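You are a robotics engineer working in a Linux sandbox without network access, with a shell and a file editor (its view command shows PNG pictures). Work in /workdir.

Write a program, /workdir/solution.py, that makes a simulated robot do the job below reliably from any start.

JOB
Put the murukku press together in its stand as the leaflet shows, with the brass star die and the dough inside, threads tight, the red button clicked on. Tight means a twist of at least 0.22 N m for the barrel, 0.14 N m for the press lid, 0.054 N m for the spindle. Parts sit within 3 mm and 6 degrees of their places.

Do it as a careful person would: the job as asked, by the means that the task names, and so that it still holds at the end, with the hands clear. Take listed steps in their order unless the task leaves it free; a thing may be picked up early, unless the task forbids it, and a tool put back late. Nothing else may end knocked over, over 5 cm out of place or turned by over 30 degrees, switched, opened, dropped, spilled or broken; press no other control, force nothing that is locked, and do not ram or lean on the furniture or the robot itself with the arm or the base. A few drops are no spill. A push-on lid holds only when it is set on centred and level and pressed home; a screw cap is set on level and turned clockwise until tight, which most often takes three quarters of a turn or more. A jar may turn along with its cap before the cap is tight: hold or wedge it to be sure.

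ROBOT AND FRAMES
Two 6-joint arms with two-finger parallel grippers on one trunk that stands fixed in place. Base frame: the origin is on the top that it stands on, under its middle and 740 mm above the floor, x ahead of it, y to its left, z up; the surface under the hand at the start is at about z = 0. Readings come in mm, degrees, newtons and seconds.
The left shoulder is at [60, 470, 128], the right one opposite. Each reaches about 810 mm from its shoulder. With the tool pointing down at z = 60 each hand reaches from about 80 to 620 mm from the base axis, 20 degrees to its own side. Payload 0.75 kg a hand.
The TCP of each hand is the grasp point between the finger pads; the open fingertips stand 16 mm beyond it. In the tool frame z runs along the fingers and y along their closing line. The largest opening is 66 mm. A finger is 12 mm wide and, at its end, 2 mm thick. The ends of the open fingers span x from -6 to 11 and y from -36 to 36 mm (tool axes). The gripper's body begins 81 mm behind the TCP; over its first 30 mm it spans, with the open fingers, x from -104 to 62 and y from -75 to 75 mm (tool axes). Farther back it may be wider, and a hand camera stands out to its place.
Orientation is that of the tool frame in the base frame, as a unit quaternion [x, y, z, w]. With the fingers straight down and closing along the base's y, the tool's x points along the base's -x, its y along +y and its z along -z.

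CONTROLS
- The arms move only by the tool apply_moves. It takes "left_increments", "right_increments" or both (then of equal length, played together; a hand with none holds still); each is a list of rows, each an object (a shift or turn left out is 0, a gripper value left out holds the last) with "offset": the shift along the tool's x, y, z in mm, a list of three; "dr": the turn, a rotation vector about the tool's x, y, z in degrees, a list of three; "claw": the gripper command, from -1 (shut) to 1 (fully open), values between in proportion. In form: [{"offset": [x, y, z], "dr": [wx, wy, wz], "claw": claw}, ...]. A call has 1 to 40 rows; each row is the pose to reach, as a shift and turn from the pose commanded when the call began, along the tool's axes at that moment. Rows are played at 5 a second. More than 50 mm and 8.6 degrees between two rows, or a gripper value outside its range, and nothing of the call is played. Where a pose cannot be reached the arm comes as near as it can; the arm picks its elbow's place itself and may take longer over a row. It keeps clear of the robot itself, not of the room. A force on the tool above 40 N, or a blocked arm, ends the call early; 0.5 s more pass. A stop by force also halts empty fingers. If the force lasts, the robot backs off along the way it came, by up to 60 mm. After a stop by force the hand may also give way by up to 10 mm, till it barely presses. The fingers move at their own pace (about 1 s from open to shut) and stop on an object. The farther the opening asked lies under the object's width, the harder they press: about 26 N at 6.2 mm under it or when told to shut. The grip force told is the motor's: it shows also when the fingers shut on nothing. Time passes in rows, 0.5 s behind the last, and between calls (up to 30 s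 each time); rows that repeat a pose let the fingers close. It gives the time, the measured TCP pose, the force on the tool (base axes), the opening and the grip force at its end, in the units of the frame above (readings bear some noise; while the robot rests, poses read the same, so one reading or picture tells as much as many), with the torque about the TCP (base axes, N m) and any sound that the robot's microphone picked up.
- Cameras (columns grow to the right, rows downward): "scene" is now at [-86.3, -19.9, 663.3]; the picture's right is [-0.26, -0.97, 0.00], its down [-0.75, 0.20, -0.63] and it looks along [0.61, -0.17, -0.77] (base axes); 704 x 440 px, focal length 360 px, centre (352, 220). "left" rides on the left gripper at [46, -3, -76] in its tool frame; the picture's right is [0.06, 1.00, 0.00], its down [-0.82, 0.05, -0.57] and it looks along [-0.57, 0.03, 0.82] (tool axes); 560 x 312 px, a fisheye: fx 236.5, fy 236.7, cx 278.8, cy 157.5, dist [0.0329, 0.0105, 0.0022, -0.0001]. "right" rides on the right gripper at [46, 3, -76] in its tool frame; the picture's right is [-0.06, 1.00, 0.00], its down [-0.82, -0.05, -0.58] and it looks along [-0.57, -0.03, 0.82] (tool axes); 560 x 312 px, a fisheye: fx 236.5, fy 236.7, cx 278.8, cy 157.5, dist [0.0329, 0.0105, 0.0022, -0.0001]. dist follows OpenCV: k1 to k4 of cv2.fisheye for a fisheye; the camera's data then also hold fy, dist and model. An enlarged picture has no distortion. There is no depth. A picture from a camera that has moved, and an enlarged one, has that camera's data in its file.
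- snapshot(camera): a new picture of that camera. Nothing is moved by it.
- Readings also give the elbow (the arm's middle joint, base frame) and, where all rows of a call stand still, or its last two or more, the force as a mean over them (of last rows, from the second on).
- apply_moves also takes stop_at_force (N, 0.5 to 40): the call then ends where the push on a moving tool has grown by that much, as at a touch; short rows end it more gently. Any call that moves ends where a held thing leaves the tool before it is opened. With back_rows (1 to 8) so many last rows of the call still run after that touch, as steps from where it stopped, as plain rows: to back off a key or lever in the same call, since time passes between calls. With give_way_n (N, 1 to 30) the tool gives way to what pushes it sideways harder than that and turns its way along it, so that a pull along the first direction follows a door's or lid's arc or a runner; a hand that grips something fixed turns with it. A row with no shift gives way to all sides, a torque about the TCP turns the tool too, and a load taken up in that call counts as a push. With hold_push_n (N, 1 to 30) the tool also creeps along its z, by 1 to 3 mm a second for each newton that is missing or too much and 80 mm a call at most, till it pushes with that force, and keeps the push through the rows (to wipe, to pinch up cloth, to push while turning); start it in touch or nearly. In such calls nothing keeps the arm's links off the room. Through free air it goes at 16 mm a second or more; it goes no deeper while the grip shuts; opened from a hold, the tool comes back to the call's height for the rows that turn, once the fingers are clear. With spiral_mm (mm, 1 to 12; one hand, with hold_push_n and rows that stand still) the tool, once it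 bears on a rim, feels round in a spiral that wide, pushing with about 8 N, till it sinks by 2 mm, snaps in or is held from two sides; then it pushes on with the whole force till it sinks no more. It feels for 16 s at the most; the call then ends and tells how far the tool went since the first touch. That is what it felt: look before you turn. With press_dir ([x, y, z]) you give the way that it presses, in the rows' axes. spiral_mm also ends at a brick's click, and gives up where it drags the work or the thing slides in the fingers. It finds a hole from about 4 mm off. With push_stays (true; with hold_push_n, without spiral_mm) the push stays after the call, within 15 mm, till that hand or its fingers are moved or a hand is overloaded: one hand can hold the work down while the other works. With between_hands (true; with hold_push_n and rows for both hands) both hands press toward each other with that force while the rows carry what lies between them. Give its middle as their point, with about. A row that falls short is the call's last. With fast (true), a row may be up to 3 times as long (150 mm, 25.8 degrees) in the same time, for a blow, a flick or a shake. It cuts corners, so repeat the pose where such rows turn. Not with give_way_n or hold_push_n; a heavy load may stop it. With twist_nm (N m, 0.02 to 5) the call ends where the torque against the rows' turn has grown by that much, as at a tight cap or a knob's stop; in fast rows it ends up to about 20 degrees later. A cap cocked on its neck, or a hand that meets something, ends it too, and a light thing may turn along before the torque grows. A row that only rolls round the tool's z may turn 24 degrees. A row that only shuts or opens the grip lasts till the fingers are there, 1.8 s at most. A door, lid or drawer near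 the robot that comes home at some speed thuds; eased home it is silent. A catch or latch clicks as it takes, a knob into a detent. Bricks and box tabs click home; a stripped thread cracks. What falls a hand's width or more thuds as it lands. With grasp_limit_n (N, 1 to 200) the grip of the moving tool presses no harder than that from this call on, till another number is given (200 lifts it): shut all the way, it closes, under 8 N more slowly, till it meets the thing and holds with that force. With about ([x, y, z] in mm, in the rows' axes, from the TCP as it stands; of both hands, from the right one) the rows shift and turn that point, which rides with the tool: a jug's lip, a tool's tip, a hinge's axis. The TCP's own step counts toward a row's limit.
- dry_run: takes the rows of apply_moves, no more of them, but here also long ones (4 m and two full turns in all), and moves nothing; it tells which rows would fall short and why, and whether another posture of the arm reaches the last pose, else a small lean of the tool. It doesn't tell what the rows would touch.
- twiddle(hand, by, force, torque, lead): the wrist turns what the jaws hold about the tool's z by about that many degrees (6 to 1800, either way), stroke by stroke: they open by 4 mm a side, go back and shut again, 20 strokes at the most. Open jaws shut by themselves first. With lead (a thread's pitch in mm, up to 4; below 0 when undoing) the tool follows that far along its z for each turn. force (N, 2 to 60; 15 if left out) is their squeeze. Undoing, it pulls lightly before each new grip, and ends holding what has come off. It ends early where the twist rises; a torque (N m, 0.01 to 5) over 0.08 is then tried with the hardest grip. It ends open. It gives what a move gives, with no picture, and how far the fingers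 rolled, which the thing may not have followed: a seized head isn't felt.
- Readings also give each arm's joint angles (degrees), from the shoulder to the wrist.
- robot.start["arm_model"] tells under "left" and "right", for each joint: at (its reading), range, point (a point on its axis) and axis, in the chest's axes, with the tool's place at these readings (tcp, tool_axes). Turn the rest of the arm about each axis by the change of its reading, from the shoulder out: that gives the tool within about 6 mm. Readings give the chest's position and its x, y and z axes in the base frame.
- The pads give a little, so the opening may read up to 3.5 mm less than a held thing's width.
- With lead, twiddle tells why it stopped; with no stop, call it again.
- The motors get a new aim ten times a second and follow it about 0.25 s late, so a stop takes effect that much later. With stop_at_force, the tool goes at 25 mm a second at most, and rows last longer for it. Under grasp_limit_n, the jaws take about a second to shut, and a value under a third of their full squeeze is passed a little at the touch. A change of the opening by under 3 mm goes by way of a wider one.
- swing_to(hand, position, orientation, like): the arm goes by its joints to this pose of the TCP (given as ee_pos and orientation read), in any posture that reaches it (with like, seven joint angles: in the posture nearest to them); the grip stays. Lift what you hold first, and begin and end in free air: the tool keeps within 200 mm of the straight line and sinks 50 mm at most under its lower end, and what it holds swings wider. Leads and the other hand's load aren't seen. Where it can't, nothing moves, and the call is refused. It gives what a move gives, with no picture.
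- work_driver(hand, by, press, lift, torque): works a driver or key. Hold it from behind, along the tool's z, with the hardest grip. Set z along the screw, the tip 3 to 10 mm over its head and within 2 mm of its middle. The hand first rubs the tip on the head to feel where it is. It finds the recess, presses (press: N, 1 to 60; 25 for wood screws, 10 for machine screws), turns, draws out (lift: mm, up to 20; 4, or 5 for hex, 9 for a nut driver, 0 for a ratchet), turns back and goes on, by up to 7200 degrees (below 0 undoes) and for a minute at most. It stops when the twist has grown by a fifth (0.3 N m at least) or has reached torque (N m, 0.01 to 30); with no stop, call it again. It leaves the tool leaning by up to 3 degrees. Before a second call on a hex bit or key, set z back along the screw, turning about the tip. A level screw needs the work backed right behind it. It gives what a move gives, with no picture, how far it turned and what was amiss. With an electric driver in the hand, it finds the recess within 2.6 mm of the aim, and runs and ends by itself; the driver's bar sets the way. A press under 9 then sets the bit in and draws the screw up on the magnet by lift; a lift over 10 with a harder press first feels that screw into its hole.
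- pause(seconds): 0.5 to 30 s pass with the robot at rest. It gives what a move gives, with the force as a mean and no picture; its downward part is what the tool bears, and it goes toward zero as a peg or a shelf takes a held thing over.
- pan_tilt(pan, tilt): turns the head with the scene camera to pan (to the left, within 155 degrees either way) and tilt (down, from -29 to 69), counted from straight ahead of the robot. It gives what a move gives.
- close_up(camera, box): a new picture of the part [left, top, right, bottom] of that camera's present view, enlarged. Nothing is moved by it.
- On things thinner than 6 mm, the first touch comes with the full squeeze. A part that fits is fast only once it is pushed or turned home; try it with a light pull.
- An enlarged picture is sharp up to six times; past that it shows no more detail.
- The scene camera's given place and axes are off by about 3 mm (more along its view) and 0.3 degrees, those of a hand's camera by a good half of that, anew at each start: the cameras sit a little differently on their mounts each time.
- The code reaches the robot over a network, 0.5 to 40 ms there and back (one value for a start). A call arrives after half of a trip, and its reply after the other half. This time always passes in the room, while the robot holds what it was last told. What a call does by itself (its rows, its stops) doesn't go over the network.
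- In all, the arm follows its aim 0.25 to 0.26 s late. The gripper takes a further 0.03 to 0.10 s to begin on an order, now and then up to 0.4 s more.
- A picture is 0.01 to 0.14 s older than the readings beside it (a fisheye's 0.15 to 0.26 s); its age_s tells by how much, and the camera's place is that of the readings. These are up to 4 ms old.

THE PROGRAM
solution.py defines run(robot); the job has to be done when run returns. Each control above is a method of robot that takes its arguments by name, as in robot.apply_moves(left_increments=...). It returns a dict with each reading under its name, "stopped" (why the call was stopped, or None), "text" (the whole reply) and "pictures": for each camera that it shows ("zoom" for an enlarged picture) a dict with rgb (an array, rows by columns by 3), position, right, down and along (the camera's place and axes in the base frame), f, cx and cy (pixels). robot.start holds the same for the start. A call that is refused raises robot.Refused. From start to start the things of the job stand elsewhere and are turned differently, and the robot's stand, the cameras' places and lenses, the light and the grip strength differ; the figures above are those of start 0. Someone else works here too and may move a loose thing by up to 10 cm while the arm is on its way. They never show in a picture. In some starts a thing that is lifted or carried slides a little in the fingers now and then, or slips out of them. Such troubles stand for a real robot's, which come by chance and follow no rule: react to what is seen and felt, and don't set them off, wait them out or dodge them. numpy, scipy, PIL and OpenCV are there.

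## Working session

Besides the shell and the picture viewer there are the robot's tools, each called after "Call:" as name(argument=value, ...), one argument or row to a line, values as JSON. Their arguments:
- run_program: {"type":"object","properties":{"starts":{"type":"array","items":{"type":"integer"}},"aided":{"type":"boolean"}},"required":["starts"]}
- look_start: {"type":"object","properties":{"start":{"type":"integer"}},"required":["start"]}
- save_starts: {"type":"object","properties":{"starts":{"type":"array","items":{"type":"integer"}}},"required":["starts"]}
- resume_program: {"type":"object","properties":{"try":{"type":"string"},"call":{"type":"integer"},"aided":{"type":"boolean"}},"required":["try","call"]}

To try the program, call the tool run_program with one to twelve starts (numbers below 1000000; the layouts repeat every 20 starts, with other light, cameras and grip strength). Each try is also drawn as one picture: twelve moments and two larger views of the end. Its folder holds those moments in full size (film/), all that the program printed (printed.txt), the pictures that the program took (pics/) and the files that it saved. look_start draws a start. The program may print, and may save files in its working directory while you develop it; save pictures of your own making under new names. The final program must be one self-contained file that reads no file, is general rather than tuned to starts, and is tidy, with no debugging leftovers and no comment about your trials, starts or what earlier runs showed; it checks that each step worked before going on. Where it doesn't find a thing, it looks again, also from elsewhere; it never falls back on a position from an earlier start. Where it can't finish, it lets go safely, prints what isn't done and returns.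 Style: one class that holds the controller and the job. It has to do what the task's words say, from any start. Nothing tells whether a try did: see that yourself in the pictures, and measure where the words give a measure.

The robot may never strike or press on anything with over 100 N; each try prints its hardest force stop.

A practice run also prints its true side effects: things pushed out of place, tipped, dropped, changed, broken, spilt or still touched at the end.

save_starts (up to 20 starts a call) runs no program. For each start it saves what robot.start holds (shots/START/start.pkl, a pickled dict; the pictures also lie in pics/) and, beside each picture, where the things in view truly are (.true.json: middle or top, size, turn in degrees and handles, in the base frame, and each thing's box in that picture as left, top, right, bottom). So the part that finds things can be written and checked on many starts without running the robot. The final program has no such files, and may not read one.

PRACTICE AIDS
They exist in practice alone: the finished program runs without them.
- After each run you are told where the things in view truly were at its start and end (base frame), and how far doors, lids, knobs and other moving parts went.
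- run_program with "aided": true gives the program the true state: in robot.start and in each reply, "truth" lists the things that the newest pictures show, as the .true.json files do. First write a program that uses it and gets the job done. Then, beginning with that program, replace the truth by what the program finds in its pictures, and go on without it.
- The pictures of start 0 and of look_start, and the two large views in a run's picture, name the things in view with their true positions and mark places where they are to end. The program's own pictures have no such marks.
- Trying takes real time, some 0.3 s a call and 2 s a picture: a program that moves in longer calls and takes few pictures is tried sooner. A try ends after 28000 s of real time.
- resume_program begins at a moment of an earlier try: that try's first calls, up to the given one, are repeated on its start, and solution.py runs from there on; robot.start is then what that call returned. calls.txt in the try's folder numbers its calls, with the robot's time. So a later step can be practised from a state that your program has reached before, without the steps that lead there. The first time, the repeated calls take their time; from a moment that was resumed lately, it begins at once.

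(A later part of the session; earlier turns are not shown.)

View /workdir/tmp/all10.png

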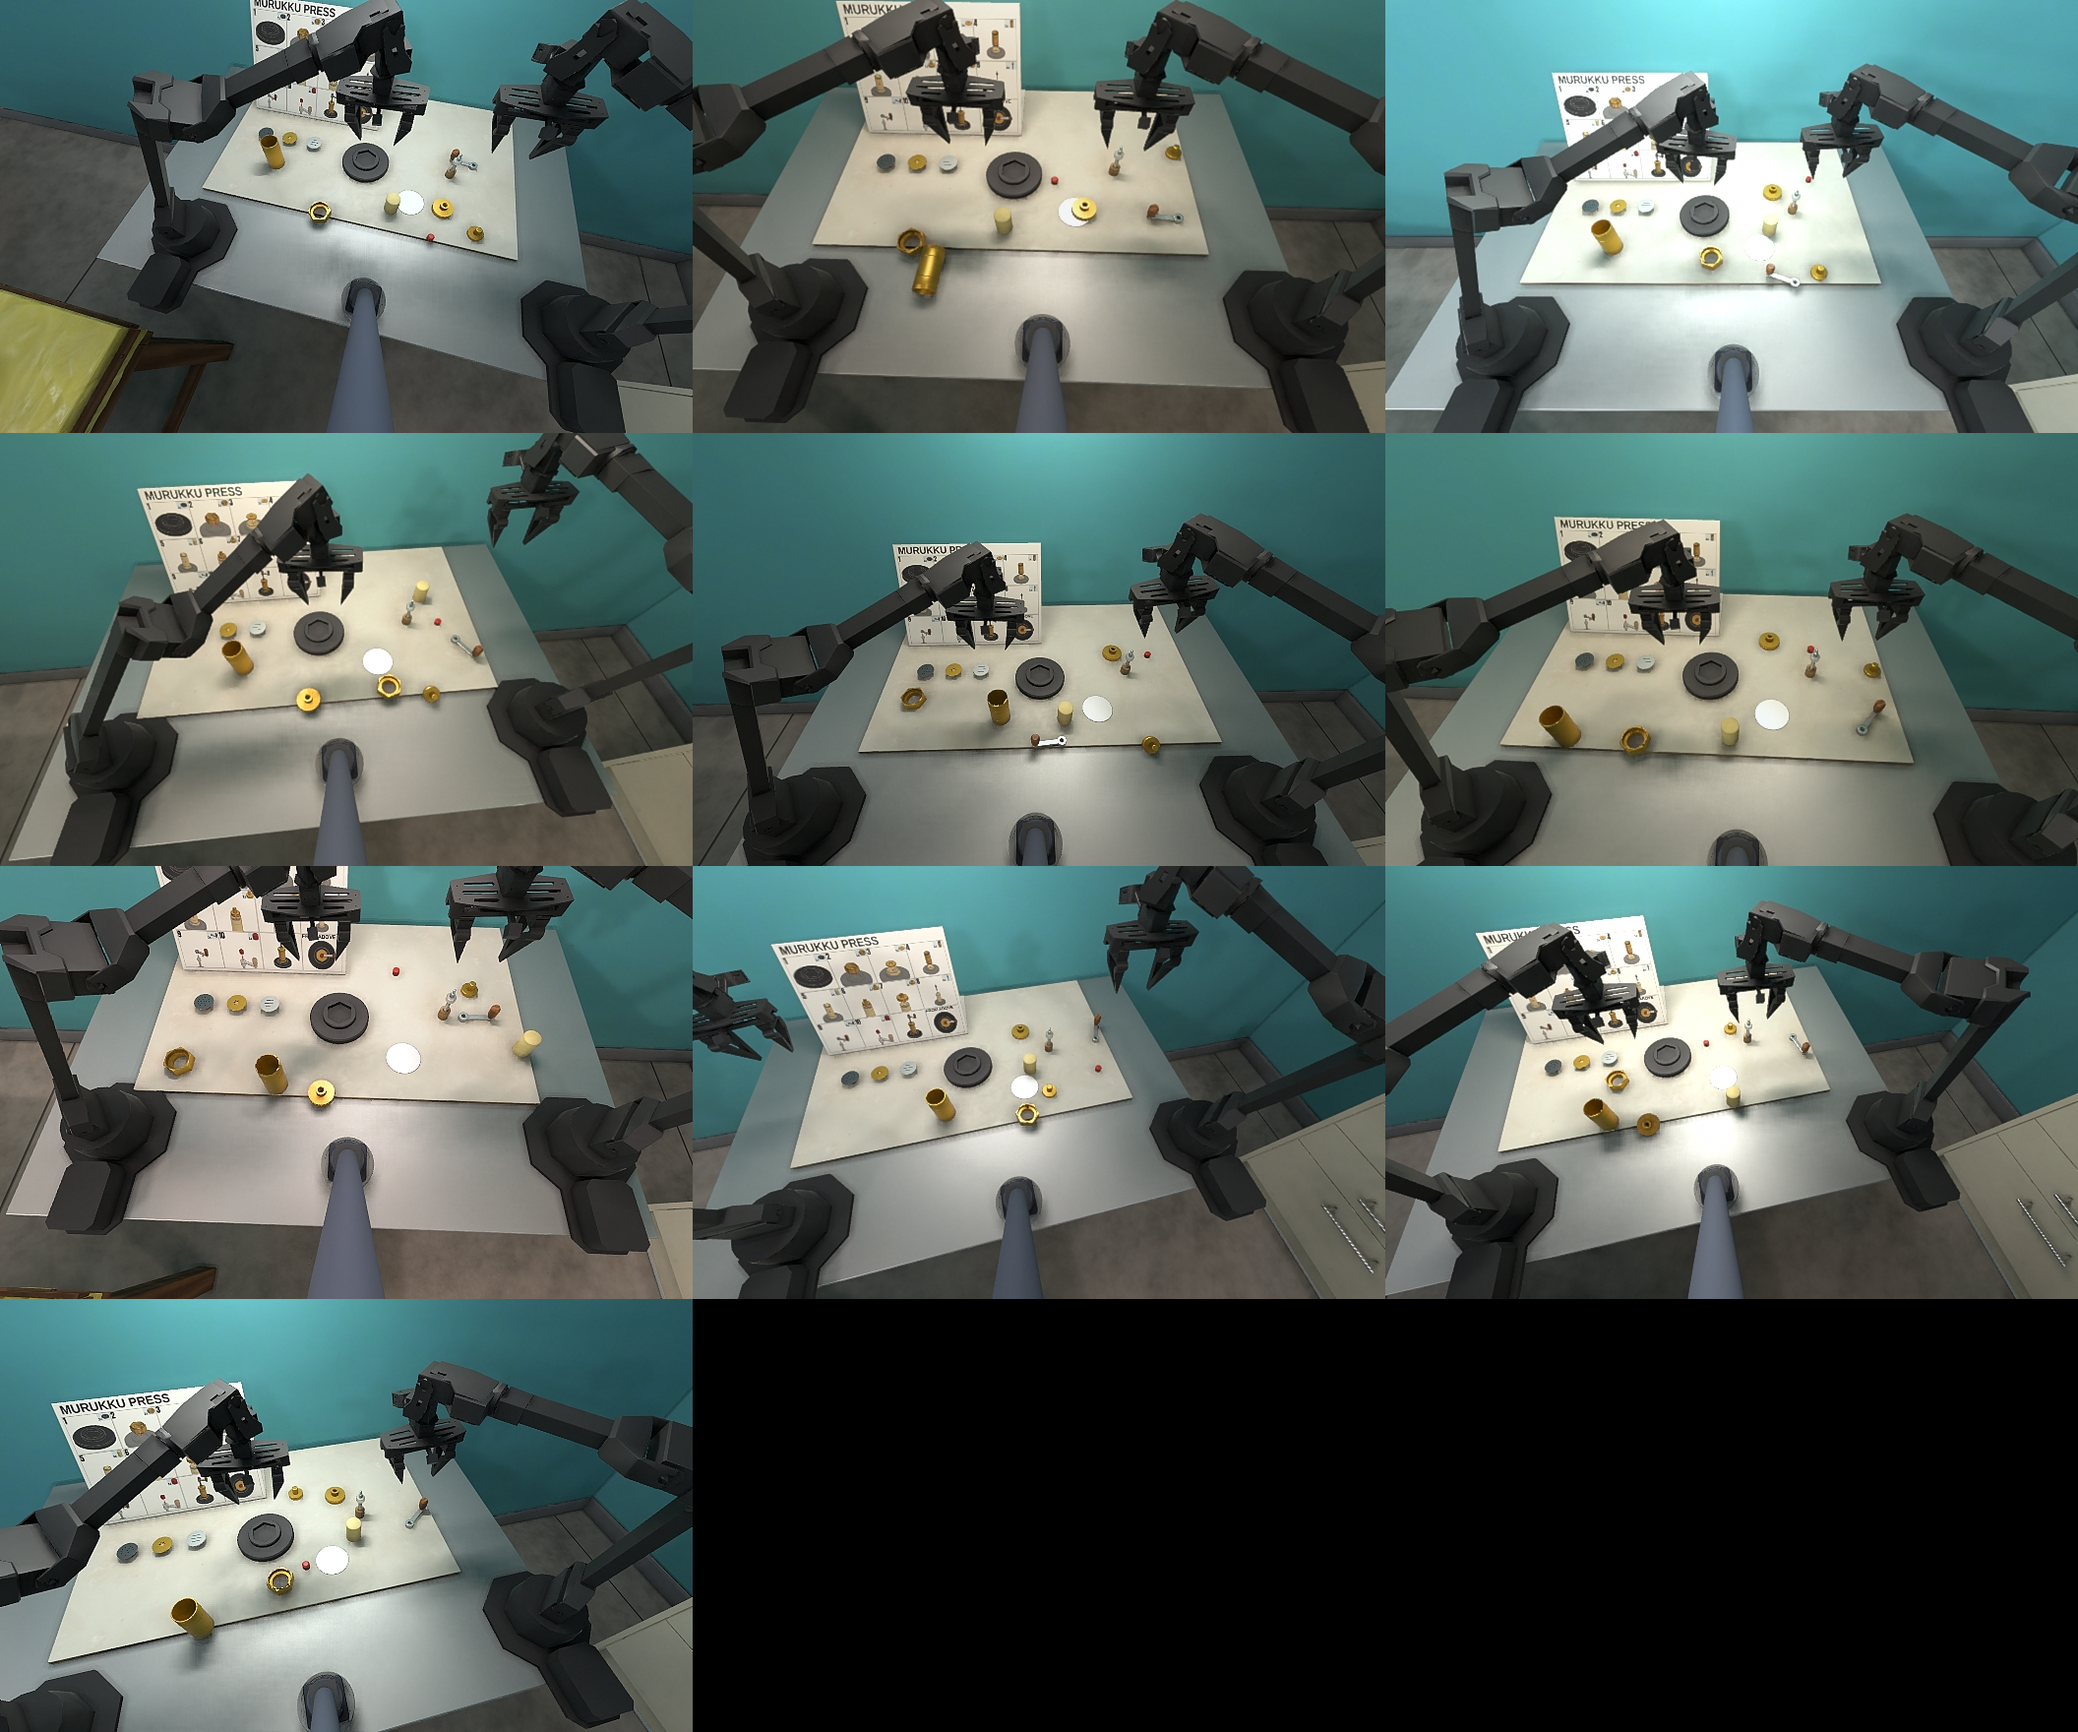

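```bash
cd /workdir; python3 -c "
import json,pickle
names=['die cup','barrel','dough roll','piston','press lid','spindle','press crank','end button']
for i in range(20):
    T={}
    for c in ['scene','left','right']:
        for t in json.load(open(f'shots/{i}/pics/000_{c}.true.json'))['things']: T[t['name']]=t
    print(i,' | '.join(f\"{n[-6:]} t{T[n]['tilt']:.0f} {T[n]['foot_top_z']}\" if n in T else n+' ?' for n in names))
"
```

```text
0 ie cup t0 [12.0, 36.0] | barrel t0 [12.0, 107.0] | h roll t0 [12.0, 72.0] | piston t0 [12.0, 44.0] | ss lid t0 [12.0, 40.0] | pindle t0 [12.0, 106.0] |  crank t87 [-5.0, 41.0] | button t0 [12.0, 28.0]
1 ie cup t18 [-2.0, 44.0] | barrel t0 [12.0, 107.0] | h roll t0 [12.0, 72.0] | piston t0 [12.0, 44.0] | ss lid t0 [12.0, 40.0] | pindle t0 [12.0, 106.0] |  crank t0 [12.0, 59.0] | button t0 [12.0, 28.0]
2 ie cup t0 [12.0, 36.0] | barrel t0 [12.0, 107.0] | h roll t0 [12.0, 72.0] | piston t31 [-5.0, 51.0] | ss lid t0 [12.0, 40.0] | pindle t0 [12.0, 106.0] |  crank t0 [12.0, 59.0] | button t0 [12.0, 28.0]
3 ie cup t4 [11.0, 41.0] | barrel t0 [12.0, 107.0] | h roll t0 [12.0, 72.0] | piston t0 [12.0, 44.0] | ss lid t0 [12.0, 40.0] | pindle t0 [12.0, 106.0] |  crank t0 [12.0, 59.0] | button t0 [12.0, 28.0]
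4 ie cup t0 [12.0, 36.0] | barrel t0 [12.0, 107.0] | h roll t0 [12.0, 72.0] | piston t0 [14.0, 46.0] | ss lid t0 [12.0, 40.0] | pindle t0 [12.0, 106.0] |  crank t0 [12.0, 59.0] | button t0 [12.0, 28.0]
5 ie cup t0 [12.0, 36.0] | barrel t0 [12.0, 107.0] | h roll t0 [12.0, 72.0] | piston t0 [12.0, 44.0] | ss lid t0 [12.0, 40.0] | pindle t0 [12.0, 106.0] |  crank t0 [12.0, 59.0] | button t0 [12.0, 28.0]
6 ie cup t0 [12.0, 36.0] | barrel t0 [12.0, 107.0] | h roll t0 [12.0, 72.0] | piston t0 [12.0, 44.0] | ss lid t0 [12.0, 40.0] | pindle t0 [12.0, 106.0] |  crank t0 [12.0, 59.0] | button t0 [12.0, 28.0]
7 ie cup t0 [12.0, 36.0] | barrel t0 [12.0, 107.0] | h roll t0 [12.0, 72.0] | piston t0 [12.0, 44.0] | ss lid t0 [12.0, 40.0] | pindle t0 [12.0, 106.0] |  crank t0 [12.0, 59.0] | button t11 [11.0, 32.0]
8 ie cup t0 [12.0, 36.0] | barrel t0 [12.0, 107.0] | h roll t0 [12.0, 72.0] | piston t0 [12.0, 44.0] | ss lid t0 [12.0, 40.0] | pindle t0 [12.0, 106.0] |  crank t0 [12.0, 59.0] | button t0 [12.0, 28.0]
9 ie cup t0 [12.0, 36.0] | barrel t0 [12.0, 107.0] | h roll t0 [12.0, 72.0] | piston t0 [12.0, 44.0] | ss lid t0 [12.0, 40.0] | pindle t0 [12.0, 106.0] |  crank t0 [12.0, 59.0] | button t0 [12.0, 28.0]
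10 ie cup t0 [12.0, 36.0] | barrel t0 [12.0, 107.0] | h roll t0 [12.0, 72.0] | piston t0 [12.0, 44.0] | ss lid t0 [12.0, 40.0] | pindle t0 [12.0, 106.0] |  crank t0 [12.0, 59.0] | button t0 [12.0, 28.0]
11 ie cup t0 [12.0, 36.0] | barrel t90 [-5.0, 53.0] | h roll t0 [12.0, 72.0] | piston t0 [12.0, 44.0] | ss lid t0 [14.0, 42.0] | pindle t0 [12.0, 106.0] |  crank t0 [12.0, 59.0] | button t0 [12.0, 28.0]
12 ie cup t0 [12.0, 36.0] | barrel t0 [12.0, 107.0] | h roll t0 [12.0, 72.0] | piston t0 [12.0, 44.0] | ss lid t0 [12.0, 40.0] | pindle t0 [12.0, 106.0] |  crank t0 [12.0, 59.0] | button t0 [12.0, 28.0]
13 ie cup t0 [12.0, 36.0] | barrel t0 [12.0, 107.0] | h roll t0 [12.0, 72.0] | piston t40 [-2.0, 51.0] | ss lid t0 [12.0, 40.0] | pindle t0 [12.0, 106.0] |  crank t0 [12.0, 59.0] | button t0 [12.0, 28.0]
14 ie cup t0 [12.0, 36.0] | barrel t0 [12.0, 107.0] | h roll t0 [12.0, 72.0] | piston t42 [-5.0, 54.0] | ss lid t0 [12.0, 40.0] | pindle t0 [12.0, 106.0] |  crank t0 [12.0, 59.0] | button t0 [12.0, 28.0]
15 ie cup t0 [12.0, 36.0] | barrel t0 [12.0, 107.0] | h roll t0 [12.0, 72.0] | piston t0 [12.0, 44.0] | ss lid t0 [12.0, 40.0] | pindle t0 [12.0, 106.0] |  crank t0 [12.0, 59.0] | button t0 [12.0, 28.0]
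16 ie cup t0 [12.0, 36.0] | barrel t0 [12.0, 107.0] | h roll t0 [12.0, 72.0] | piston t0 [12.0, 44.0] | ss lid t0 [12.0, 40.0] | pindle t0 [12.0, 106.0] |  crank t0 [12.0, 59.0] | button t0 [12.0, 28.0]
17 ie cup t0 [12.0, 36.0] | barrel t0 [12.0, 107.0] | h roll t0 [12.0, 72.0] | piston t0 [12.0, 44.0] | ss lid t0 [12.0, 40.0] | pindle t0 [12.0, 106.0] |  crank t0 [12.0, 59.0] | button t0 [12.0, 28.0]
18 ie cup t0 [12.0, 36.0] | barrel t0 [12.0, 107.0] | h roll t0 [12.0, 72.0] | piston t0 [12.0, 44.0] | ss lid t25 [-5.0, 53.0] | pindle t0 [12.0, 106.0] |  crank t0 [12.0, 59.0] | button t0 [12.0, 28.0]
19 ie cup t0 [12.0, 36.0] | barrel t0 [12.0, 107.0] | h roll t0 [12.0, 72.0] | piston t0 [12.0, 44.0] | ss lid t0 [12.0, 40.0] | pindle t0 [12.0, 106.0] |  crank t0 [12.0, 59.0] | button t0 [12.0, 28.0]
```

Call:
look_start(
  start=11,
)

```text
time: 0.0
left_ee_pos: [322.3, 145.0, 225.2]
left_orientation: [0.003, 1.0, 0.008, -0.007]
left_wrist_force: [-0.4, 0.4, -0.7]
left_torque: [0.06, 0.01, -0.03]
left_gripper_width: 65.9
left_grip_force: 0.1
left_joint angles: [51.1, 12.3, 0.0, 74.5, 0.0, 94.4, 50.7]
left_elbow: [135.0, 376.0, 409.4]
right_ee_pos: [321.5, -146.5, 225.6]
right_orientation: [-0.003, 1.0, -0.007, -0.006]
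right_wrist_force: [0.6, 0.4, 0.7]
right_torque: [0.01, 0.0, 0.0]
right_gripper_width: 66.0
right_grip_force: 0.1
right_joint angles: [51.1, 11.9, 0.0, 75.0, 0.0, 94.2, 50.6]
right_elbow: [135.0, -377.0, 410.6]
chest position: [-0.2, 0.1, 128.0]
chest axes: [[1.0, -0.0002, 0.0], [0.0002, 1.0, 0.0], [0.0, 0.0, 1.0]]
head pan, tilt: [1.6, 59.6]
pictures: runs/002_start11/pics/000_scene.png, runs/002_start11/pics/000_right.png, runs/002_start11/pics/000_left.png
```

```bash
cd /workdir; cat > solution.py <<'EOF'
import numpy as np, time
from PIL import Image
def run(robot):
    T={t['name']:t for t in robot.start['truth']} if isinstance(robot.start['truth'],list) else robot.start['truth']
    print(robot.start['truth'])
    print([m for m in dir(robot) if not m.startswith('_')])
    l,t,r,b=T['leaflet']['box']
    print(l,t,r,b)
    def cu(name,box):
        t0=time.time()
        rep=robot.close_up(camera='scene',box=[int(v) for v in box])
        p=rep['pictures']['zoom']
        print(name,box,{k:(v if k!='rgb' else v.shape) for k,v in p.items()},time.time()-t0)
        Image.fromarray(p['rgb']).save(name+'.png')
        return rep
    rep=cu('leaf',[l,t,r,b])
    print(rep['text'])
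    w=(r-l)/2;h=(b-t)/2
    for i in range(2):
        for j in range(2):
            cu(f'leaf{i}{j}',[l+j*w-8,t+i*h-5,l+(j+1)*w+8,t+(i+1)*h+5])
    for n in ['iron stand','die cup','star die','barrel','piston','press lid','spindle','press crank','end button','dough roll']:
        l,t,r,b=T[n]['box']; cx=(l+r)/2; cy=(t+b)/2
        s=max(r-l,b-t)/2+10
        cu(n.replace(' ','_'),[cx-s,cy-s,cx+s,cy+s])
    t0=time.time()
    rep=robot.apply_moves(left_increments=[{"offset":[0,0,-10]}])
    print(time.time()-t0,rep['text'],rep['pictures'].keys())
    t0=time.time()
    rep=robot.snapshot(camera='left')
    print(time.time()-t0,rep['text'],rep['pictures'].keys())
EOF
```

```text
(no output)
```

Call:
run_program(
  starts=[17],
  aided=true,
)

```text
start 17: the program crashed; ended at 0 s after 0 calls; force stops 0; side effects: none; picture: runs/003_start17/film.png
truly, at the start (base frame, mm): die cup middle [202.0, -59.0, 24.0], turned 104.0 degrees; star die middle [425.0, 330.0, 26.0], turned -90.0 degrees; dough roll middle [349.0, -97.0, 42.0], turned -143.0 degrees; piston middle [263.0, -134.0, 28.0], turned -130.0 degrees; press crank middle [449.0, -338.0, 36.0], turned -20.0 degrees; barrel middle [258.0, 150.0, 60.0], turned 33.0 degrees; press lid middle [500.0, -97.0, 26.0], turned 131.0 degrees; spindle middle [415.0, -170.0, 59.0], turned -90.0 degrees; end button middle [306.0, -295.0, 20.0], turned 104.0 degrees; sev die middle [425.0, 410.0, 26.0], turned -90.0 degrees; ribbon die middle [425.0, 250.0, 26.0], turned -90.0 degrees; leaflet middle [628.0, 280.0, 145.0], turned -90.0 degrees; iron stand middle [395.0, 80.0, 26.0], turned -90.0 degrees; press board middle [460.0, 80.0, 19.0], turned -90.0 degrees
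truly, at the end (base frame, mm): die cup middle [202.0, -59.0, 24.0], turned 104.0 degrees; star die middle [425.0, 330.0, 26.0], turned -90.0 degrees; dough roll middle [349.0, -97.0, 42.0], turned -143.0 degrees; piston middle [263.0, -134.0, 28.0], turned -130.0 degrees; press crank middle [449.0, -338.0, 36.0], turned -20.0 degrees; barrel middle [258.0, 150.0, 60.0], turned 33.0 degrees; press lid middle [500.0, -97.0, 26.0], turned 131.0 degrees; spindle middle [415.0, -170.0, 59.0], turned -90.0 degrees; end button middle [306.0, -295.0, 20.0], turned 104.0 degrees; sev die middle [425.0, 410.0, 26.0], turned -90.0 degrees; ribbon die middle [425.0, 250.0, 26.0], turned -90.0 degrees; leaflet middle [628.0, 280.0, 145.0], turned -90.0 degrees; iron stand middle [395.0, 80.0, 26.0], turned -90.0 degrees; press board middle [460.0, 80.0, 19.0], turned -90.0 degrees
[{'name': 'die cup', 'centre': [202.0, -59.0, 24.0], 'size': [54.0, 62.0, 24.0], 'yaw': 104.0, 'tilt': 0, 'foot_top_z': [12.0, 36.0]}, {'name': 'star die', 'centre': [425.0, 330.0, 26.0], 'size': [47.0, 47.0, 3.0], 'yaw': -90.0, 'tilt': 0, 'foot_top_z': [24.0, 27.0]}, {'name': 'dough roll', 'centre': [349.0, -97.0, 42.0], 'size': [38.0, 38.0, 60.0], 'yaw': -143.0, 'tilt': 0, 'foot_top_z': [12.0, 72.0]}, {'name': 'piston', 'centre': [263.0, -134.0, 28.0], 'size': [41.0, 41.0, 32.0], 'yaw': -130.0, 'tilt': 0, 'foot_top_z': [12.0, 44.0]}, {'name': 'press crank', 'centre': [449.0, -338.0, 36.0], 'size': [85.0, 23.0, 47.0], 'yaw': -20.0, 'tilt': 0, 'foot_top_z': [12.0, 59.0]}, {'name': 'barrel', 'centre': [258.0, 150.0, 60.0], 'size': [48.0, 48.0, 95.0], 'yaw': 33.0, 'tilt': 0, 'foot_top_z': [12.0, 107.0]}, {'name': 'press lid', 'centre': [500.0, -97.0, 26.0], 'size': [57.0, 57.0, 28.0], 'yaw': 131.0, 'tilt':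 0, 'foot_top_z': [12.0, 40.0]}, {'name': 'spindle', 'centre': [415.0, -170.0, 59.0], 'size': [22.0, 22.0, 94.0], 'yaw': -90.0, 'tilt': 0, 'foot_top_z': [12.0, 106.0]}, {'name': 'end button', 'centre': [306.0, -295.0, 20.0], 'size': [18.0, 18.0, 16.0], 'yaw': 104.0, 'tilt': 0, 'foot_top_z': [12.0, 28.0]}, {'name': 'sev die', 'centre': [425.0, 410.0, 26.0], 'size': [47.0, 47.0, 3.0], 'yaw': -90.0, 'tilt': 0, 'foot_top_z': [24.0, 27.0]}, {'name': 'ribbon die', 'centre': [425.0, 250.0, 26.0], 'size': [47.0, 47.0, 3.0], 'yaw': -90.0, 'tilt': 0, 'foot_top_z': [24.0, 27.0]}, {'name': 'leaflet', 'centre': [628.0, 280.0, 145.0], 'size': [420.0, 193.0, 265.0], 'yaw': -90.0, 'tilt': 0, 'foot_top_z': [12.0, 277.0]}, {'name': 'iron stand', 'centre': [395.0, 80.0, 26.0], 'size': [140.0, 140.0, 28.0], 'yaw': -90.0, 'tilt': 0, 'foot_top_z': [12.0, 40.0]}, {'name': 'press board', 'centre': [460.0, 80.0, 19.0], 'size': [880.0, 530.0, 37.0], 'yaw': -90.0, 'tilt': 0, 'foot_top_z': [0.0, 37.0]}]
['Refused', 'start']
Traceback (most recent call last):
  File "solution.py", line 7, in run
    l,t,r,b=T['leaflet']['box']
            ~~~~~~~~~~~~^^^^^^^
KeyError: 'box'
```

```bash
cd /workdir; python3 - <<'EOF'
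import json
T={t['name']:{'box':t['box']} for t in json.load(open('shots/17/pics/000_scene.true.json'))['things']}
s=open('solution.py').read()
s=s.replace("T={t['name']:t for t in robot.start['truth']} if isinstance(robot.start['truth'],list) else robot.start['truth']","T="+repr(T)).replace("    print(robot.start['truth'])\n","")
open('solution.py','w').write(s)
EOF
```

```text
(no output)
```

Call:
run_program(
  starts=[17],
  aided=true,
)

```text
start 17: the program ran to its end; ended at 6 s after 17 calls; force stops 0; side effects: none; picture: runs/004_start17/film.png
truly, at the start (base frame, mm): die cup middle [202.0, -59.0, 24.0], turned 104.0 degrees; star die middle [425.0, 330.0, 26.0], turned -90.0 degrees; dough roll middle [349.0, -97.0, 42.0], turned -143.0 degrees; piston middle [263.0, -134.0, 28.0], turned -130.0 degrees; press crank middle [449.0, -338.0, 36.0], turned -20.0 degrees; barrel middle [258.0, 150.0, 60.0], turned 33.0 degrees; press lid middle [500.0, -97.0, 26.0], turned 131.0 degrees; spindle middle [415.0, -170.0, 59.0], turned -90.0 degrees; end button middle [306.0, -295.0, 20.0], turned 104.0 degrees; sev die middle [425.0, 410.0, 26.0], turned -90.0 degrees; ribbon die middle [425.0, 250.0, 26.0], turned -90.0 degrees; leaflet middle [628.0, 280.0, 145.0], turned -90.0 degrees; iron stand middle [395.0, 80.0, 26.0], turned -90.0 degrees; press board middle [460.0, 80.0, 19.0], turned -90.0 degrees
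truly, at the end (base frame, mm): die cup middle [202.0, -59.0, 24.0], turned 104.0 degrees; star die middle [425.0, 330.0, 26.0], turned -90.0 degrees; dough roll middle [349.0, -97.0, 42.0], turned -143.0 degrees; piston middle [263.0, -134.0, 28.0], turned -130.0 degrees; press crank middle [449.0, -338.0, 36.0], turned -20.0 degrees; barrel middle [258.0, 150.0, 60.0], turned 33.0 degrees; press lid middle [500.0, -97.0, 26.0], turned 131.0 degrees; spindle middle [415.0, -170.0, 59.0], turned -90.0 degrees; end button middle [306.0, -295.0, 20.0], turned 104.0 degrees; sev die middle [425.0, 410.0, 26.0], turned -90.0 degrees; ribbon die middle [425.0, 250.0, 26.0], turned -90.0 degrees; leaflet middle [628.0, 280.0, 145.0], turned -90.0 degrees; iron stand middle [395.0, 80.0, 26.0], turned -90.0 degrees; press board middle [460.0, 80.0, 19.0], turned -90.0 degrees
13.1, 'age_s': 0.097, 'rgb': (440, 704, 3)} 1.2588474750518799
press_lid [314.0, 150.0, 352.0, 188.0] {'position': array([-92.5, -15.8, 654.3]), 'right': array([-0.2278, -0.9737,  0.    ]), 'down': array([-0.8228,  0.1925, -0.5347]), 'along': array([ 0.5206, -0.1218, -0.845 ]), 'f': 3068.6, 'cx': 572.0, 'cy': 810.5, 'age_s': 0.107, 'rgb': (440, 704, 3)} 1.2227599620819092
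spindle [343.5, 154.0, 382.5, 193.0] {'position': array([-92.5, -15.8, 654.3]), 'right': array([-0.2278, -0.9737,  0.    ]), 'down': array([-0.8228,  0.1925, -0.5347]), 'along': array([ 0.5206, -0.1218, -0.845 ]), 'f': 2990.0, 'cx': 233.5, 'cy': 744.6, 'age_s': 0.093, 'rgb': (440, 704, 3)} 1.333803415298462
press_crank [385.5, 140.0, 435.5, 190.0] {'position': array([-92.5, -15.8, 654.3]), 'right': array([-0.2278, -0.9737,  0.    ]), 'down': array([-0.8228,  0.1925, -0.5347]), 'along': array([ 0.5206, -0.1218, -0.845 ]), 'f': 2332.2, 'cx': -158.4, 'cy': 704.0, 'age_s': 0.099, 'rgb': (440, 704, 3)} 1.2211320400238037
end_button [398.5, 192.0, 426.5, 220.0] {'position': array([-92.5, -15.8, 654.3]), 'right': array([-0.2278, -0.9737,  0.    ]), 'down': array([-0.8228,  0.1925, -0.5347]), 'along': array([ 0.5206, -0.1218, -0.845 ]), 'f': 4164.6, 'cx': -590.9, 'cy': 440.0, 'age_s': 0.105, 'rgb': (440, 704, 3)} 1.201963186264038
dough_roll [321.5, 180.0, 363.5, 222.0] {'position': array([-92.5, -15.8, 654.3]), 'right': array([-0.2278, -0.9737,  0.    ]), 'down': array([-0.8228,  0.1925, -0.5347]), 'along': array([ 0.5206, -0.1218, -0.845 ]), 'f': 2776.4, 'cx': 456.8, 'cy': 419.0, 'age_s': 0.105, 'rgb': (440, 704, 3)} 1.3020663261413574
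0.9100666046142578 time: 5.5
left_ee_pos: [393.5, 471.1, 208.9]
left_orientation: [0.0, 1.0, -0.002, -0.014]
left_wrist_force: [-4.4, 0.1, -4.8]
left_torque: [-0.02, -0.08, -0.01]
left_gripper_width: 66.0
left_grip_force: 0.0
left_joint angles: [-0.3, -3.7, 0.0, 98.1, 0.1, 87.3, -0.3]
left_elbow: [101.9, 469.5, 429.0]
right_ee_pos: [293.8, -298.1, 326.3]
right_orientation: [-0.002, 1.0, -0.007, -0.009]
right_wrist_force: [-1.4, -1.3, -3.0]
right_torque: [0.06, -0.04, 0.02]
right_gripper_width: 66.3
right_grip_force: 0.1
right_joint angles: [36.4, -9.5, 0.0, 81.6, 0.0, 109.2, 36.1]
right_elbow: [67.0, -465.0, 433.0]
left joints allow a turn about the tool's z of: [170.0, -170.0]
chest position: [-0.1, 0.1, 127.9]
chest axes: [[1.0, 0.0, 0.0], [0.0, 1.0, 0.0], [0.0, 0.0, 1.0]]
head pan, tilt: [-13.2, 57.7] dict_keys([])
1.6344451904296875 taken dict_keys(['left'])
```

```bash
cd /workdir; ls -R runs/004_start17; cat runs/004_start17/calls.txt | head -30; cut -c1-330 runs/004_start17/printed.txt | head -12
```

```text
runs/004_start17:
barrel.png
calls.txt
die_cup.png
dough_roll.png
end_button.png
film
film.png
iron_stand.png
leaf.png
leaf00.png
leaf01.png
leaf10.png
leaf11.png
pics
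piston.png
press_crank.png
press_lid.png
printed.txt
solution.py
spindle.png
star_die.png

runs/004_start17/film:
00_0s.png
01_0s.png
02_0s.png
03_5s.png
04_5s.png
05_5s.png
06_5s.png
07_5s.png
08_5s.png
09_6s.png
10_6s.png
11_6s.png

runs/004_start17/pics:
000_left.json
000_left.png
000_right.json
000_right.png
000_scene.json
000_scene.png
001_zoom.json
001_zoom.png
002_zoom.json
002_zoom.png
003_zoom.json
003_zoom.png
004_zoom.json
004_zoom.png
005_zoom.json
005_zoom.png
006_zoom.json
006_zoom.png
007_zoom.json
007_zoom.png
008_zoom.json
008_zoom.png
009_zoom.json
009_zoom.png
010_zoom.json
010_zoom.png
011_zoom.json
011_zoom.png
012_zoom.json
012_zoom.png
013_zoom.json
013_zoom.png
014_zoom.json
014_zoom.png
015_zoom.json
015_zoom.png
018_left.json
018_left.png
1 0.1 s close_up
2 0.4 s close_up
3 0.7 s close_up
4 1.0 s close_up
5 1.3 s close_up
6 1.6 s close_up
7 1.9 s close_up
8 2.2 s close_up
9 2.5 s close_up
10 2.8 s close_up
11 3.1 s close_up
12 3.4 s close_up
13 3.8 s close_up
14 4.1 s close_up
15 4.4 s close_up
16 5.5 s apply_moves
17 5.5 s snapshot
['Refused', 'start']
80 62 280 193
leaf [80, 62, 280, 193] {'position': array([-92.5, -15.8, 654.3]), 'right': array([-0.2278, -0.9737,  0.    ]), 'down': array([-0.8228,  0.1925, -0.5347]), 'along': array([ 0.5206, -0.1218, -0.845 ]), 'f': 890.1, 'cx': 929.7, 'cy': 530.7, 'age_s': 0.105, 'rgb': (440, 704, 3)} 1.1930890083312988
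3.36 times; it has an f, cx and cy of its own
leaf00 [72.0, 57.0, 188.0, 132.5] {'position': array([-92.5, -15.8, 654.3]), 'right': array([-0.2278, -0.9737,  0.    ]), 'down': array([-0.8228,  0.1925, -0.5347]), 'along': array([ 0.5206, -0.1218, -0.845 ]), 'f': 1554.8, 'cx': 1654.4, 'cy': 956.3, 'age_s': 0.095, 'rgb': (440, 704, 3)} 1.1723272800445557
leaf01 [172.0, 57.0, 288.0, 132.5] {'position': array([-92.5, -15.8, 654.3]), 'right': array([-0.2278, -0.9737,  0.    ]), 'down': array([-0.8228,  0.1925, -0.5347]), 'along': array([ 0.5206, -0.1218, -0.845 ]), 'f': 1554.8, 'cx': 1067.7, 'cy': 956.3, 'age_s': 0.094, 'rgb': (440, 704, 3)} 1.2697255611419678
leaf10 [72.0, 122.5, 188.0, 198.0] {'position': array([-92.5, -15.8, 654.3]), 'right': array([-0.2278, -0.9737,  0.    ]), 'down': array([-0.8228,  0.1925, -0.5347]), 'along': array([ 0.5206, -0.1218, -0.845 ]), 'f': 1534.3, 'cx': 1637.3, 'cy': 567.4, 'age_s': 0.104, 'rgb': (440, 704, 3)} 1.300504446029663
leaf11 [172.0, 122.5, 288.0, 198.0] {'position': array([-92.5, -15.8, 654.3]), 'right': array([-0.2278, -0.9737,  0.    ]), 'down': array([-0.8228,  0.1925, -0.5347]), 'along': array([ 0.5206, -0.1218, -0.845 ]), 'f': 1534.3, 'cx': 1058.3, 'cy': 567.4, 'age_s': 0.103, 'rgb': (440, 704, 3)} 1.2692649364471436
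iron_stand [245.0, 170.0, 315.0, 240.0] {'position': array([-92.5, -15.8, 654.3]), 'right': array([-0.2278, -0.9737,  0.    ]), 'down': array([-0.8228,  0.1925, -0.5347]), 'along': array([ 0.5206, -0.1218, -0.845 ]), 'f': 1665.8, 'cx': 804.6, 'cy': 314.3, 'age_s': 0.116, 'rgb': (440, 704, 3)} 1.155627727508545
die_cup [318.0, 230.5, 362.0, 274.5] {'position': array([-92.5, -15.8, 654.3]), 'right': array([-0.2278, -0.9737,  0.    ]), 'down': array([-0.8228,  0.1925, -0.5347]), 'along': array([ 0.5206, -0.1218, -0.845 ]), 'f': 2650.2, 'cx': 472.0, 'cy': -100.0, 'age_s': 0.116, 'rgb': (440, 704, 3)} 1.2431292533874512
star_die [171.0, 191.0, 209.0, 229.0] {'position': array([-92.5, -15.8, 654.3]), 'right': array([-0.2278, -0.9737,  0.    ]), 'down': array([-0.8228,  0.1925, -0.5347]), 'along': array([ 0.5206, -0.1218, -0.845 ]), 'f': 3068.6, 'cx': 2227.8, 'cy': 335.8, 'age_s': 0.092, 'rgb': (440, 704, 3)} 1.146897792816162
barrel [225.0, 216.0, 279.0, 270.0] {'position': array([-92.5, -15.8, 654.3]), 'right': array([-0.2278, -0.9737,  0.    ]), 'down': array([-0.8228,  0.1925, -0.5347]), 'along': array([ 0.5206, -0.1218, -0.845 ]), 'f': 2159.4, 'cx': 1166.8, 'cy': 32.6, 'age_s': 0.111, 'rgb': (440, 704, 3)} 1.2546603679656982
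```

```bash
cd /workdir; python3 -c "
from PIL import Image
d='runs/004_start17/'
W=Image.new('RGB',(1408,880))
for i in range(2):
  for j in range(2): W.paste(Image.open(d+f'leaf{i}{j}.png'),(j*704,i*440))
W.save('tmp/leaf.png')
ns=['iron_stand','die_cup','star_die','barrel','piston','press_lid','spindle','press_crank','end_button','dough_roll']
W=Image.new('RGB',(440*4,440*3))
for i,n in enumerate(ns): W.paste(Image.open(d+n+'.png').crop((132,0,572,440)),((i%4)*440,(i//4)*440))
W.save('tmp/parts.png')
"
```

```text
(no output)
```

View /workdir/tmp/leaf.png

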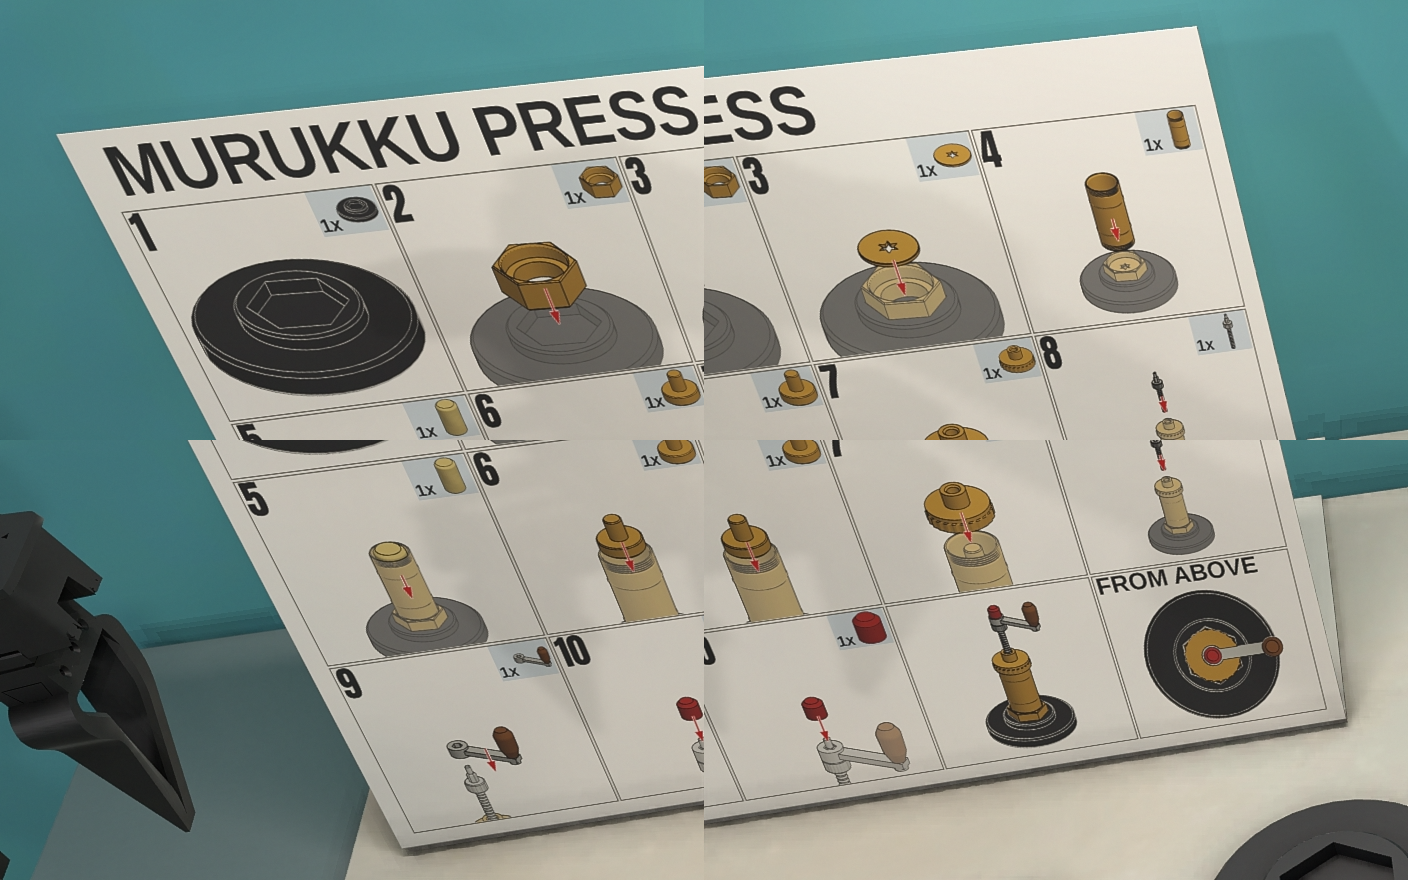

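View /workdir/tmp/parts.png

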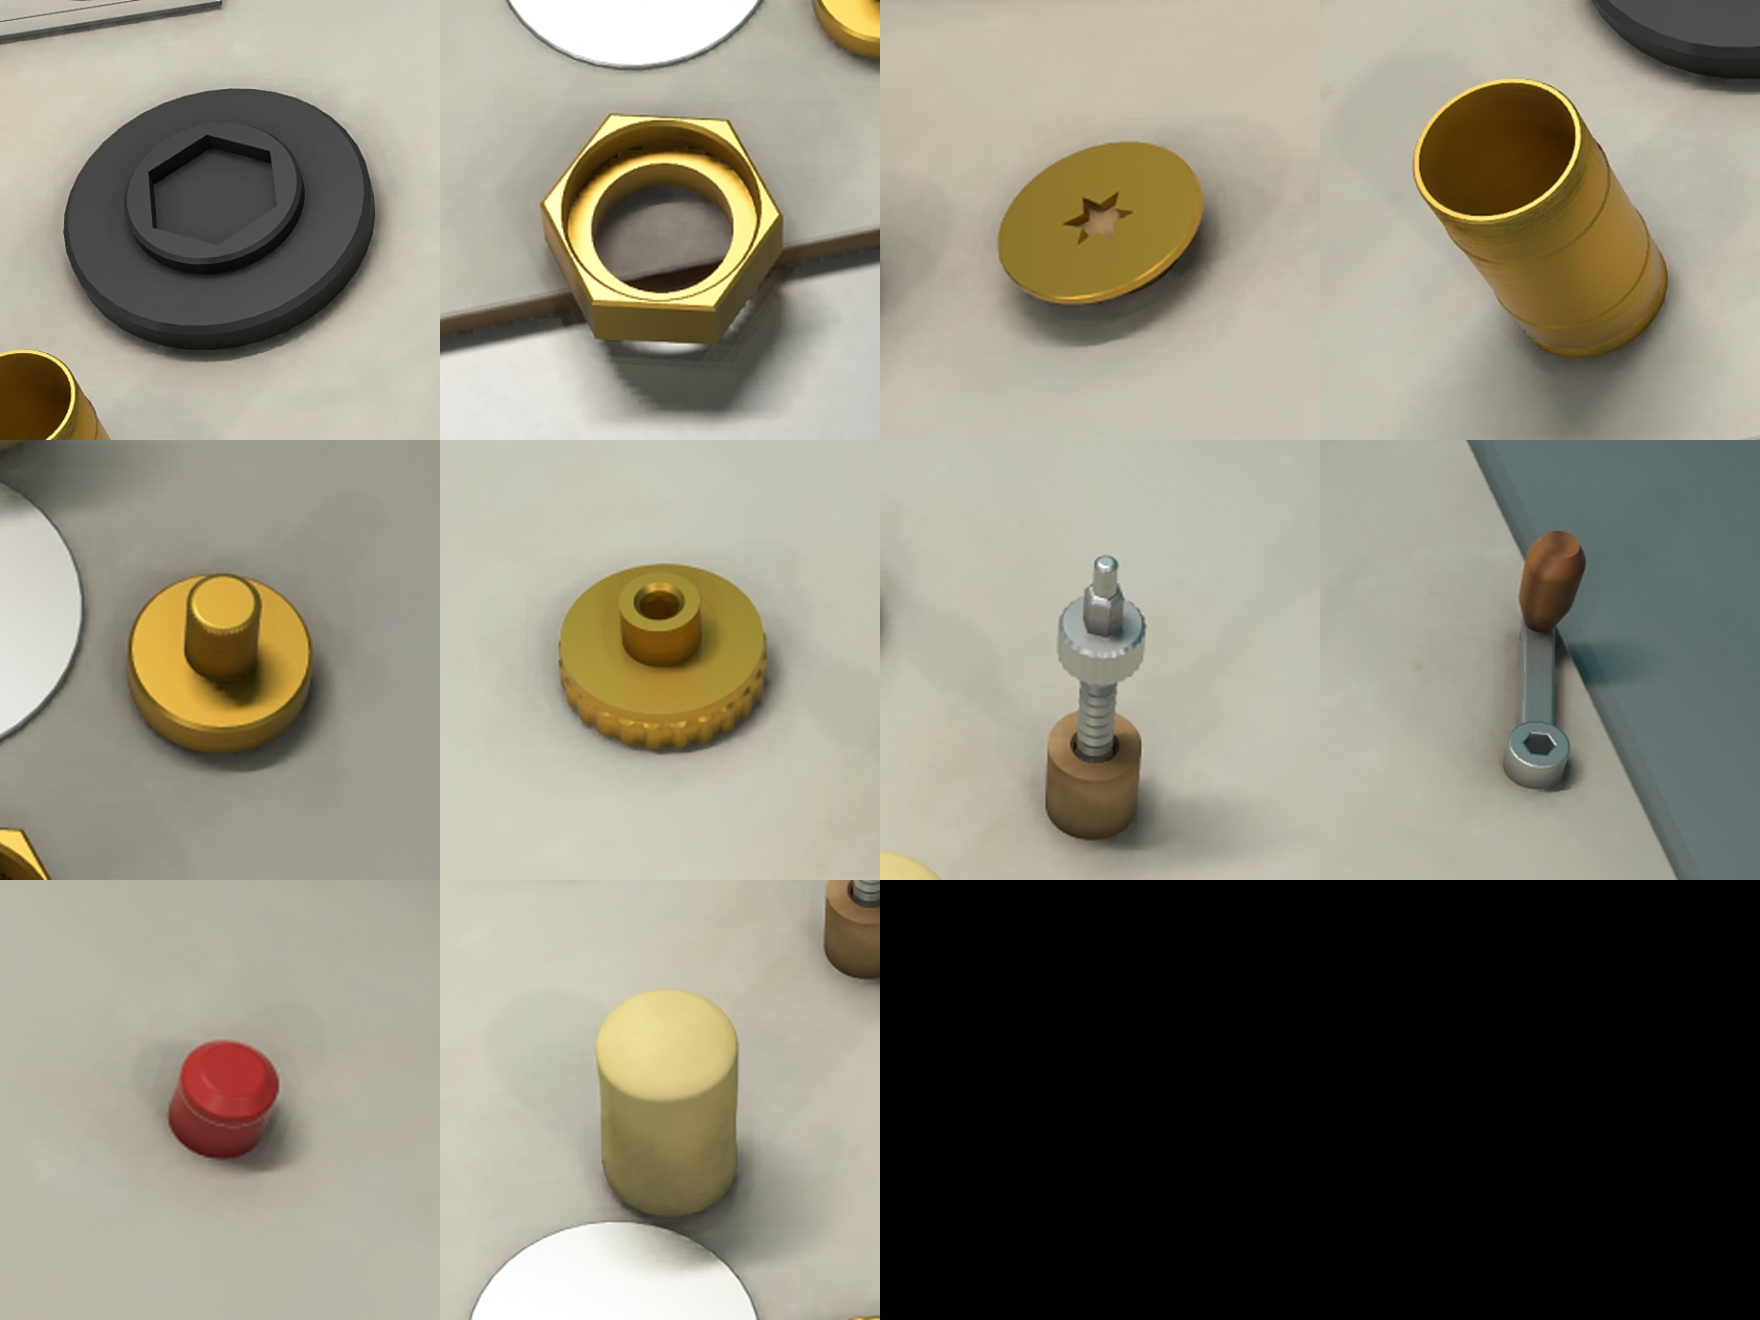

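```bash
cd /workdir; cat > tmp/kin0.py <<'EOF'
import pickle, numpy as np
from scipy.spatial.transform import Rotation as Ro
np.set_printoptions(precision=3,suppress=True,linewidth=200)
for i in [0,3,7,13]:
  d=pickle.load(open(f'shots/{i}/start.pkl','rb'))
  for h in ['left','right']:
    m=d['arm_model'][h]
    # home (all zero) description
    P=np.array(m['point']);A=np.array(m['axis']);t=np.array(m['tcp']);R=np.array(m['tool_axes']).T
    for j in range(6,-1,-1):
        if j==2: continue
        Q=Ro.from_rotvec(A[j]/np.linalg.norm(A[j])*np.radians(-m['at'][j])).as_matrix()
        for k in range(j+1,7):
            P[k]=P[j]+Q@(P[k]-P[j]);A[k]=Q@A[k]
        t=P[j]+Q@(t-P[j]);R=Q@R
    print(i,h,'tcp',t, 'read-model',np.array(d[h+'_ee_pos'])-np.array(m['tcp'])-[0,0,128])
    if i==0: print(np.c_[P,A]);print(R)
    else: print(P[3:].ravel())
EOF
python3 tmp/kin0.py
```

```text
0 left tcp [119.356 470.    799.782] read-model [ 0.1  0.  -0. ]
[[ 60.    470.    -48.      0.      0.     -1.   ]
 [ 60.    470.      0.     -0.      1.      0.   ]
 [ 60.    470.      0.      0.      0.      0.   ]
 [119.504 470.004 300.055  -0.      1.     -0.   ]
 [119.488 470.018 499.996   0.     -0.     -1.   ]
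 [119.506 470.046 600.029  -0.      1.     -0.   ]
 [119.501 470.006 704.758   0.     -0.     -1.   ]]
[[ 1.     0.001 -0.001]
 [-0.001  1.     0.   ]
 [ 0.001 -0.     1.   ]]
0 right tcp [ 119.535 -469.969  799.757] read-model [-0.1 -0.2  0.2]
[[  60.    -470.     -48.       0.       0.       1.   ]
 [  60.    -470.       0.      -0.       1.       0.   ]
 [  60.    -470.       0.       0.       0.       0.   ]
 [ 119.585 -470.013  300.062   -0.       1.       0.   ]
 [ 119.596 -470.023  500.032    0.       0.       1.   ]
 [ 119.609 -469.982  600.035    0.       1.      -0.   ]
 [ 119.616 -470.054  704.748    0.       0.       1.   ]]
[[ 1.    -0.001 -0.001]
 [ 0.001  1.     0.   ]
 [ 0.001 -0.     1.   ]]
3 left tcp [119.63  469.948 799.771] read-model [ 0.2 -0.1  0.1]
[119.595 470.038 300.066 119.607 470.012 500.042 119.662 469.999 600.035 119.653 470.015 704.754]
3 right tcp [ 119.456 -469.988  799.782] read-model [-0.1 -0.1  0.1]
[ 119.561 -470.002  300.072  119.548 -470.006  500.028  119.554 -470.037  600.044  119.569 -469.994  704.765]
7 left tcp [119.39  470.064 799.719] read-model [-0.1  0.  -0.1]
[119.571 469.997 300.04  119.554 470.026 500.018 119.59  470.001 599.97  119.494 469.982 704.695]
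7 right tcp [ 119.421 -470.029  799.723] read-model [-0.2 -0.1 -0. ]
[ 119.561 -469.96   300.017  119.493 -469.991  499.946  119.513 -470.014  599.977  119.511 -470.05   704.702]
13 left tcp [119.477 470.037 799.824] read-model [ 0.1  0.  -0.1]
[119.496 470.    300.044 119.53  469.977 499.981 119.499 470.034 600.074 119.483 470.045 704.8  ]
13 right tcp [ 119.548 -470.022  799.767] read-model [-0.1 -0.2  0. ]
[ 119.555 -470.053  300.005  119.5   -470.037  499.988  119.53  -469.99   600.032  119.555 -470.033  704.751]
```

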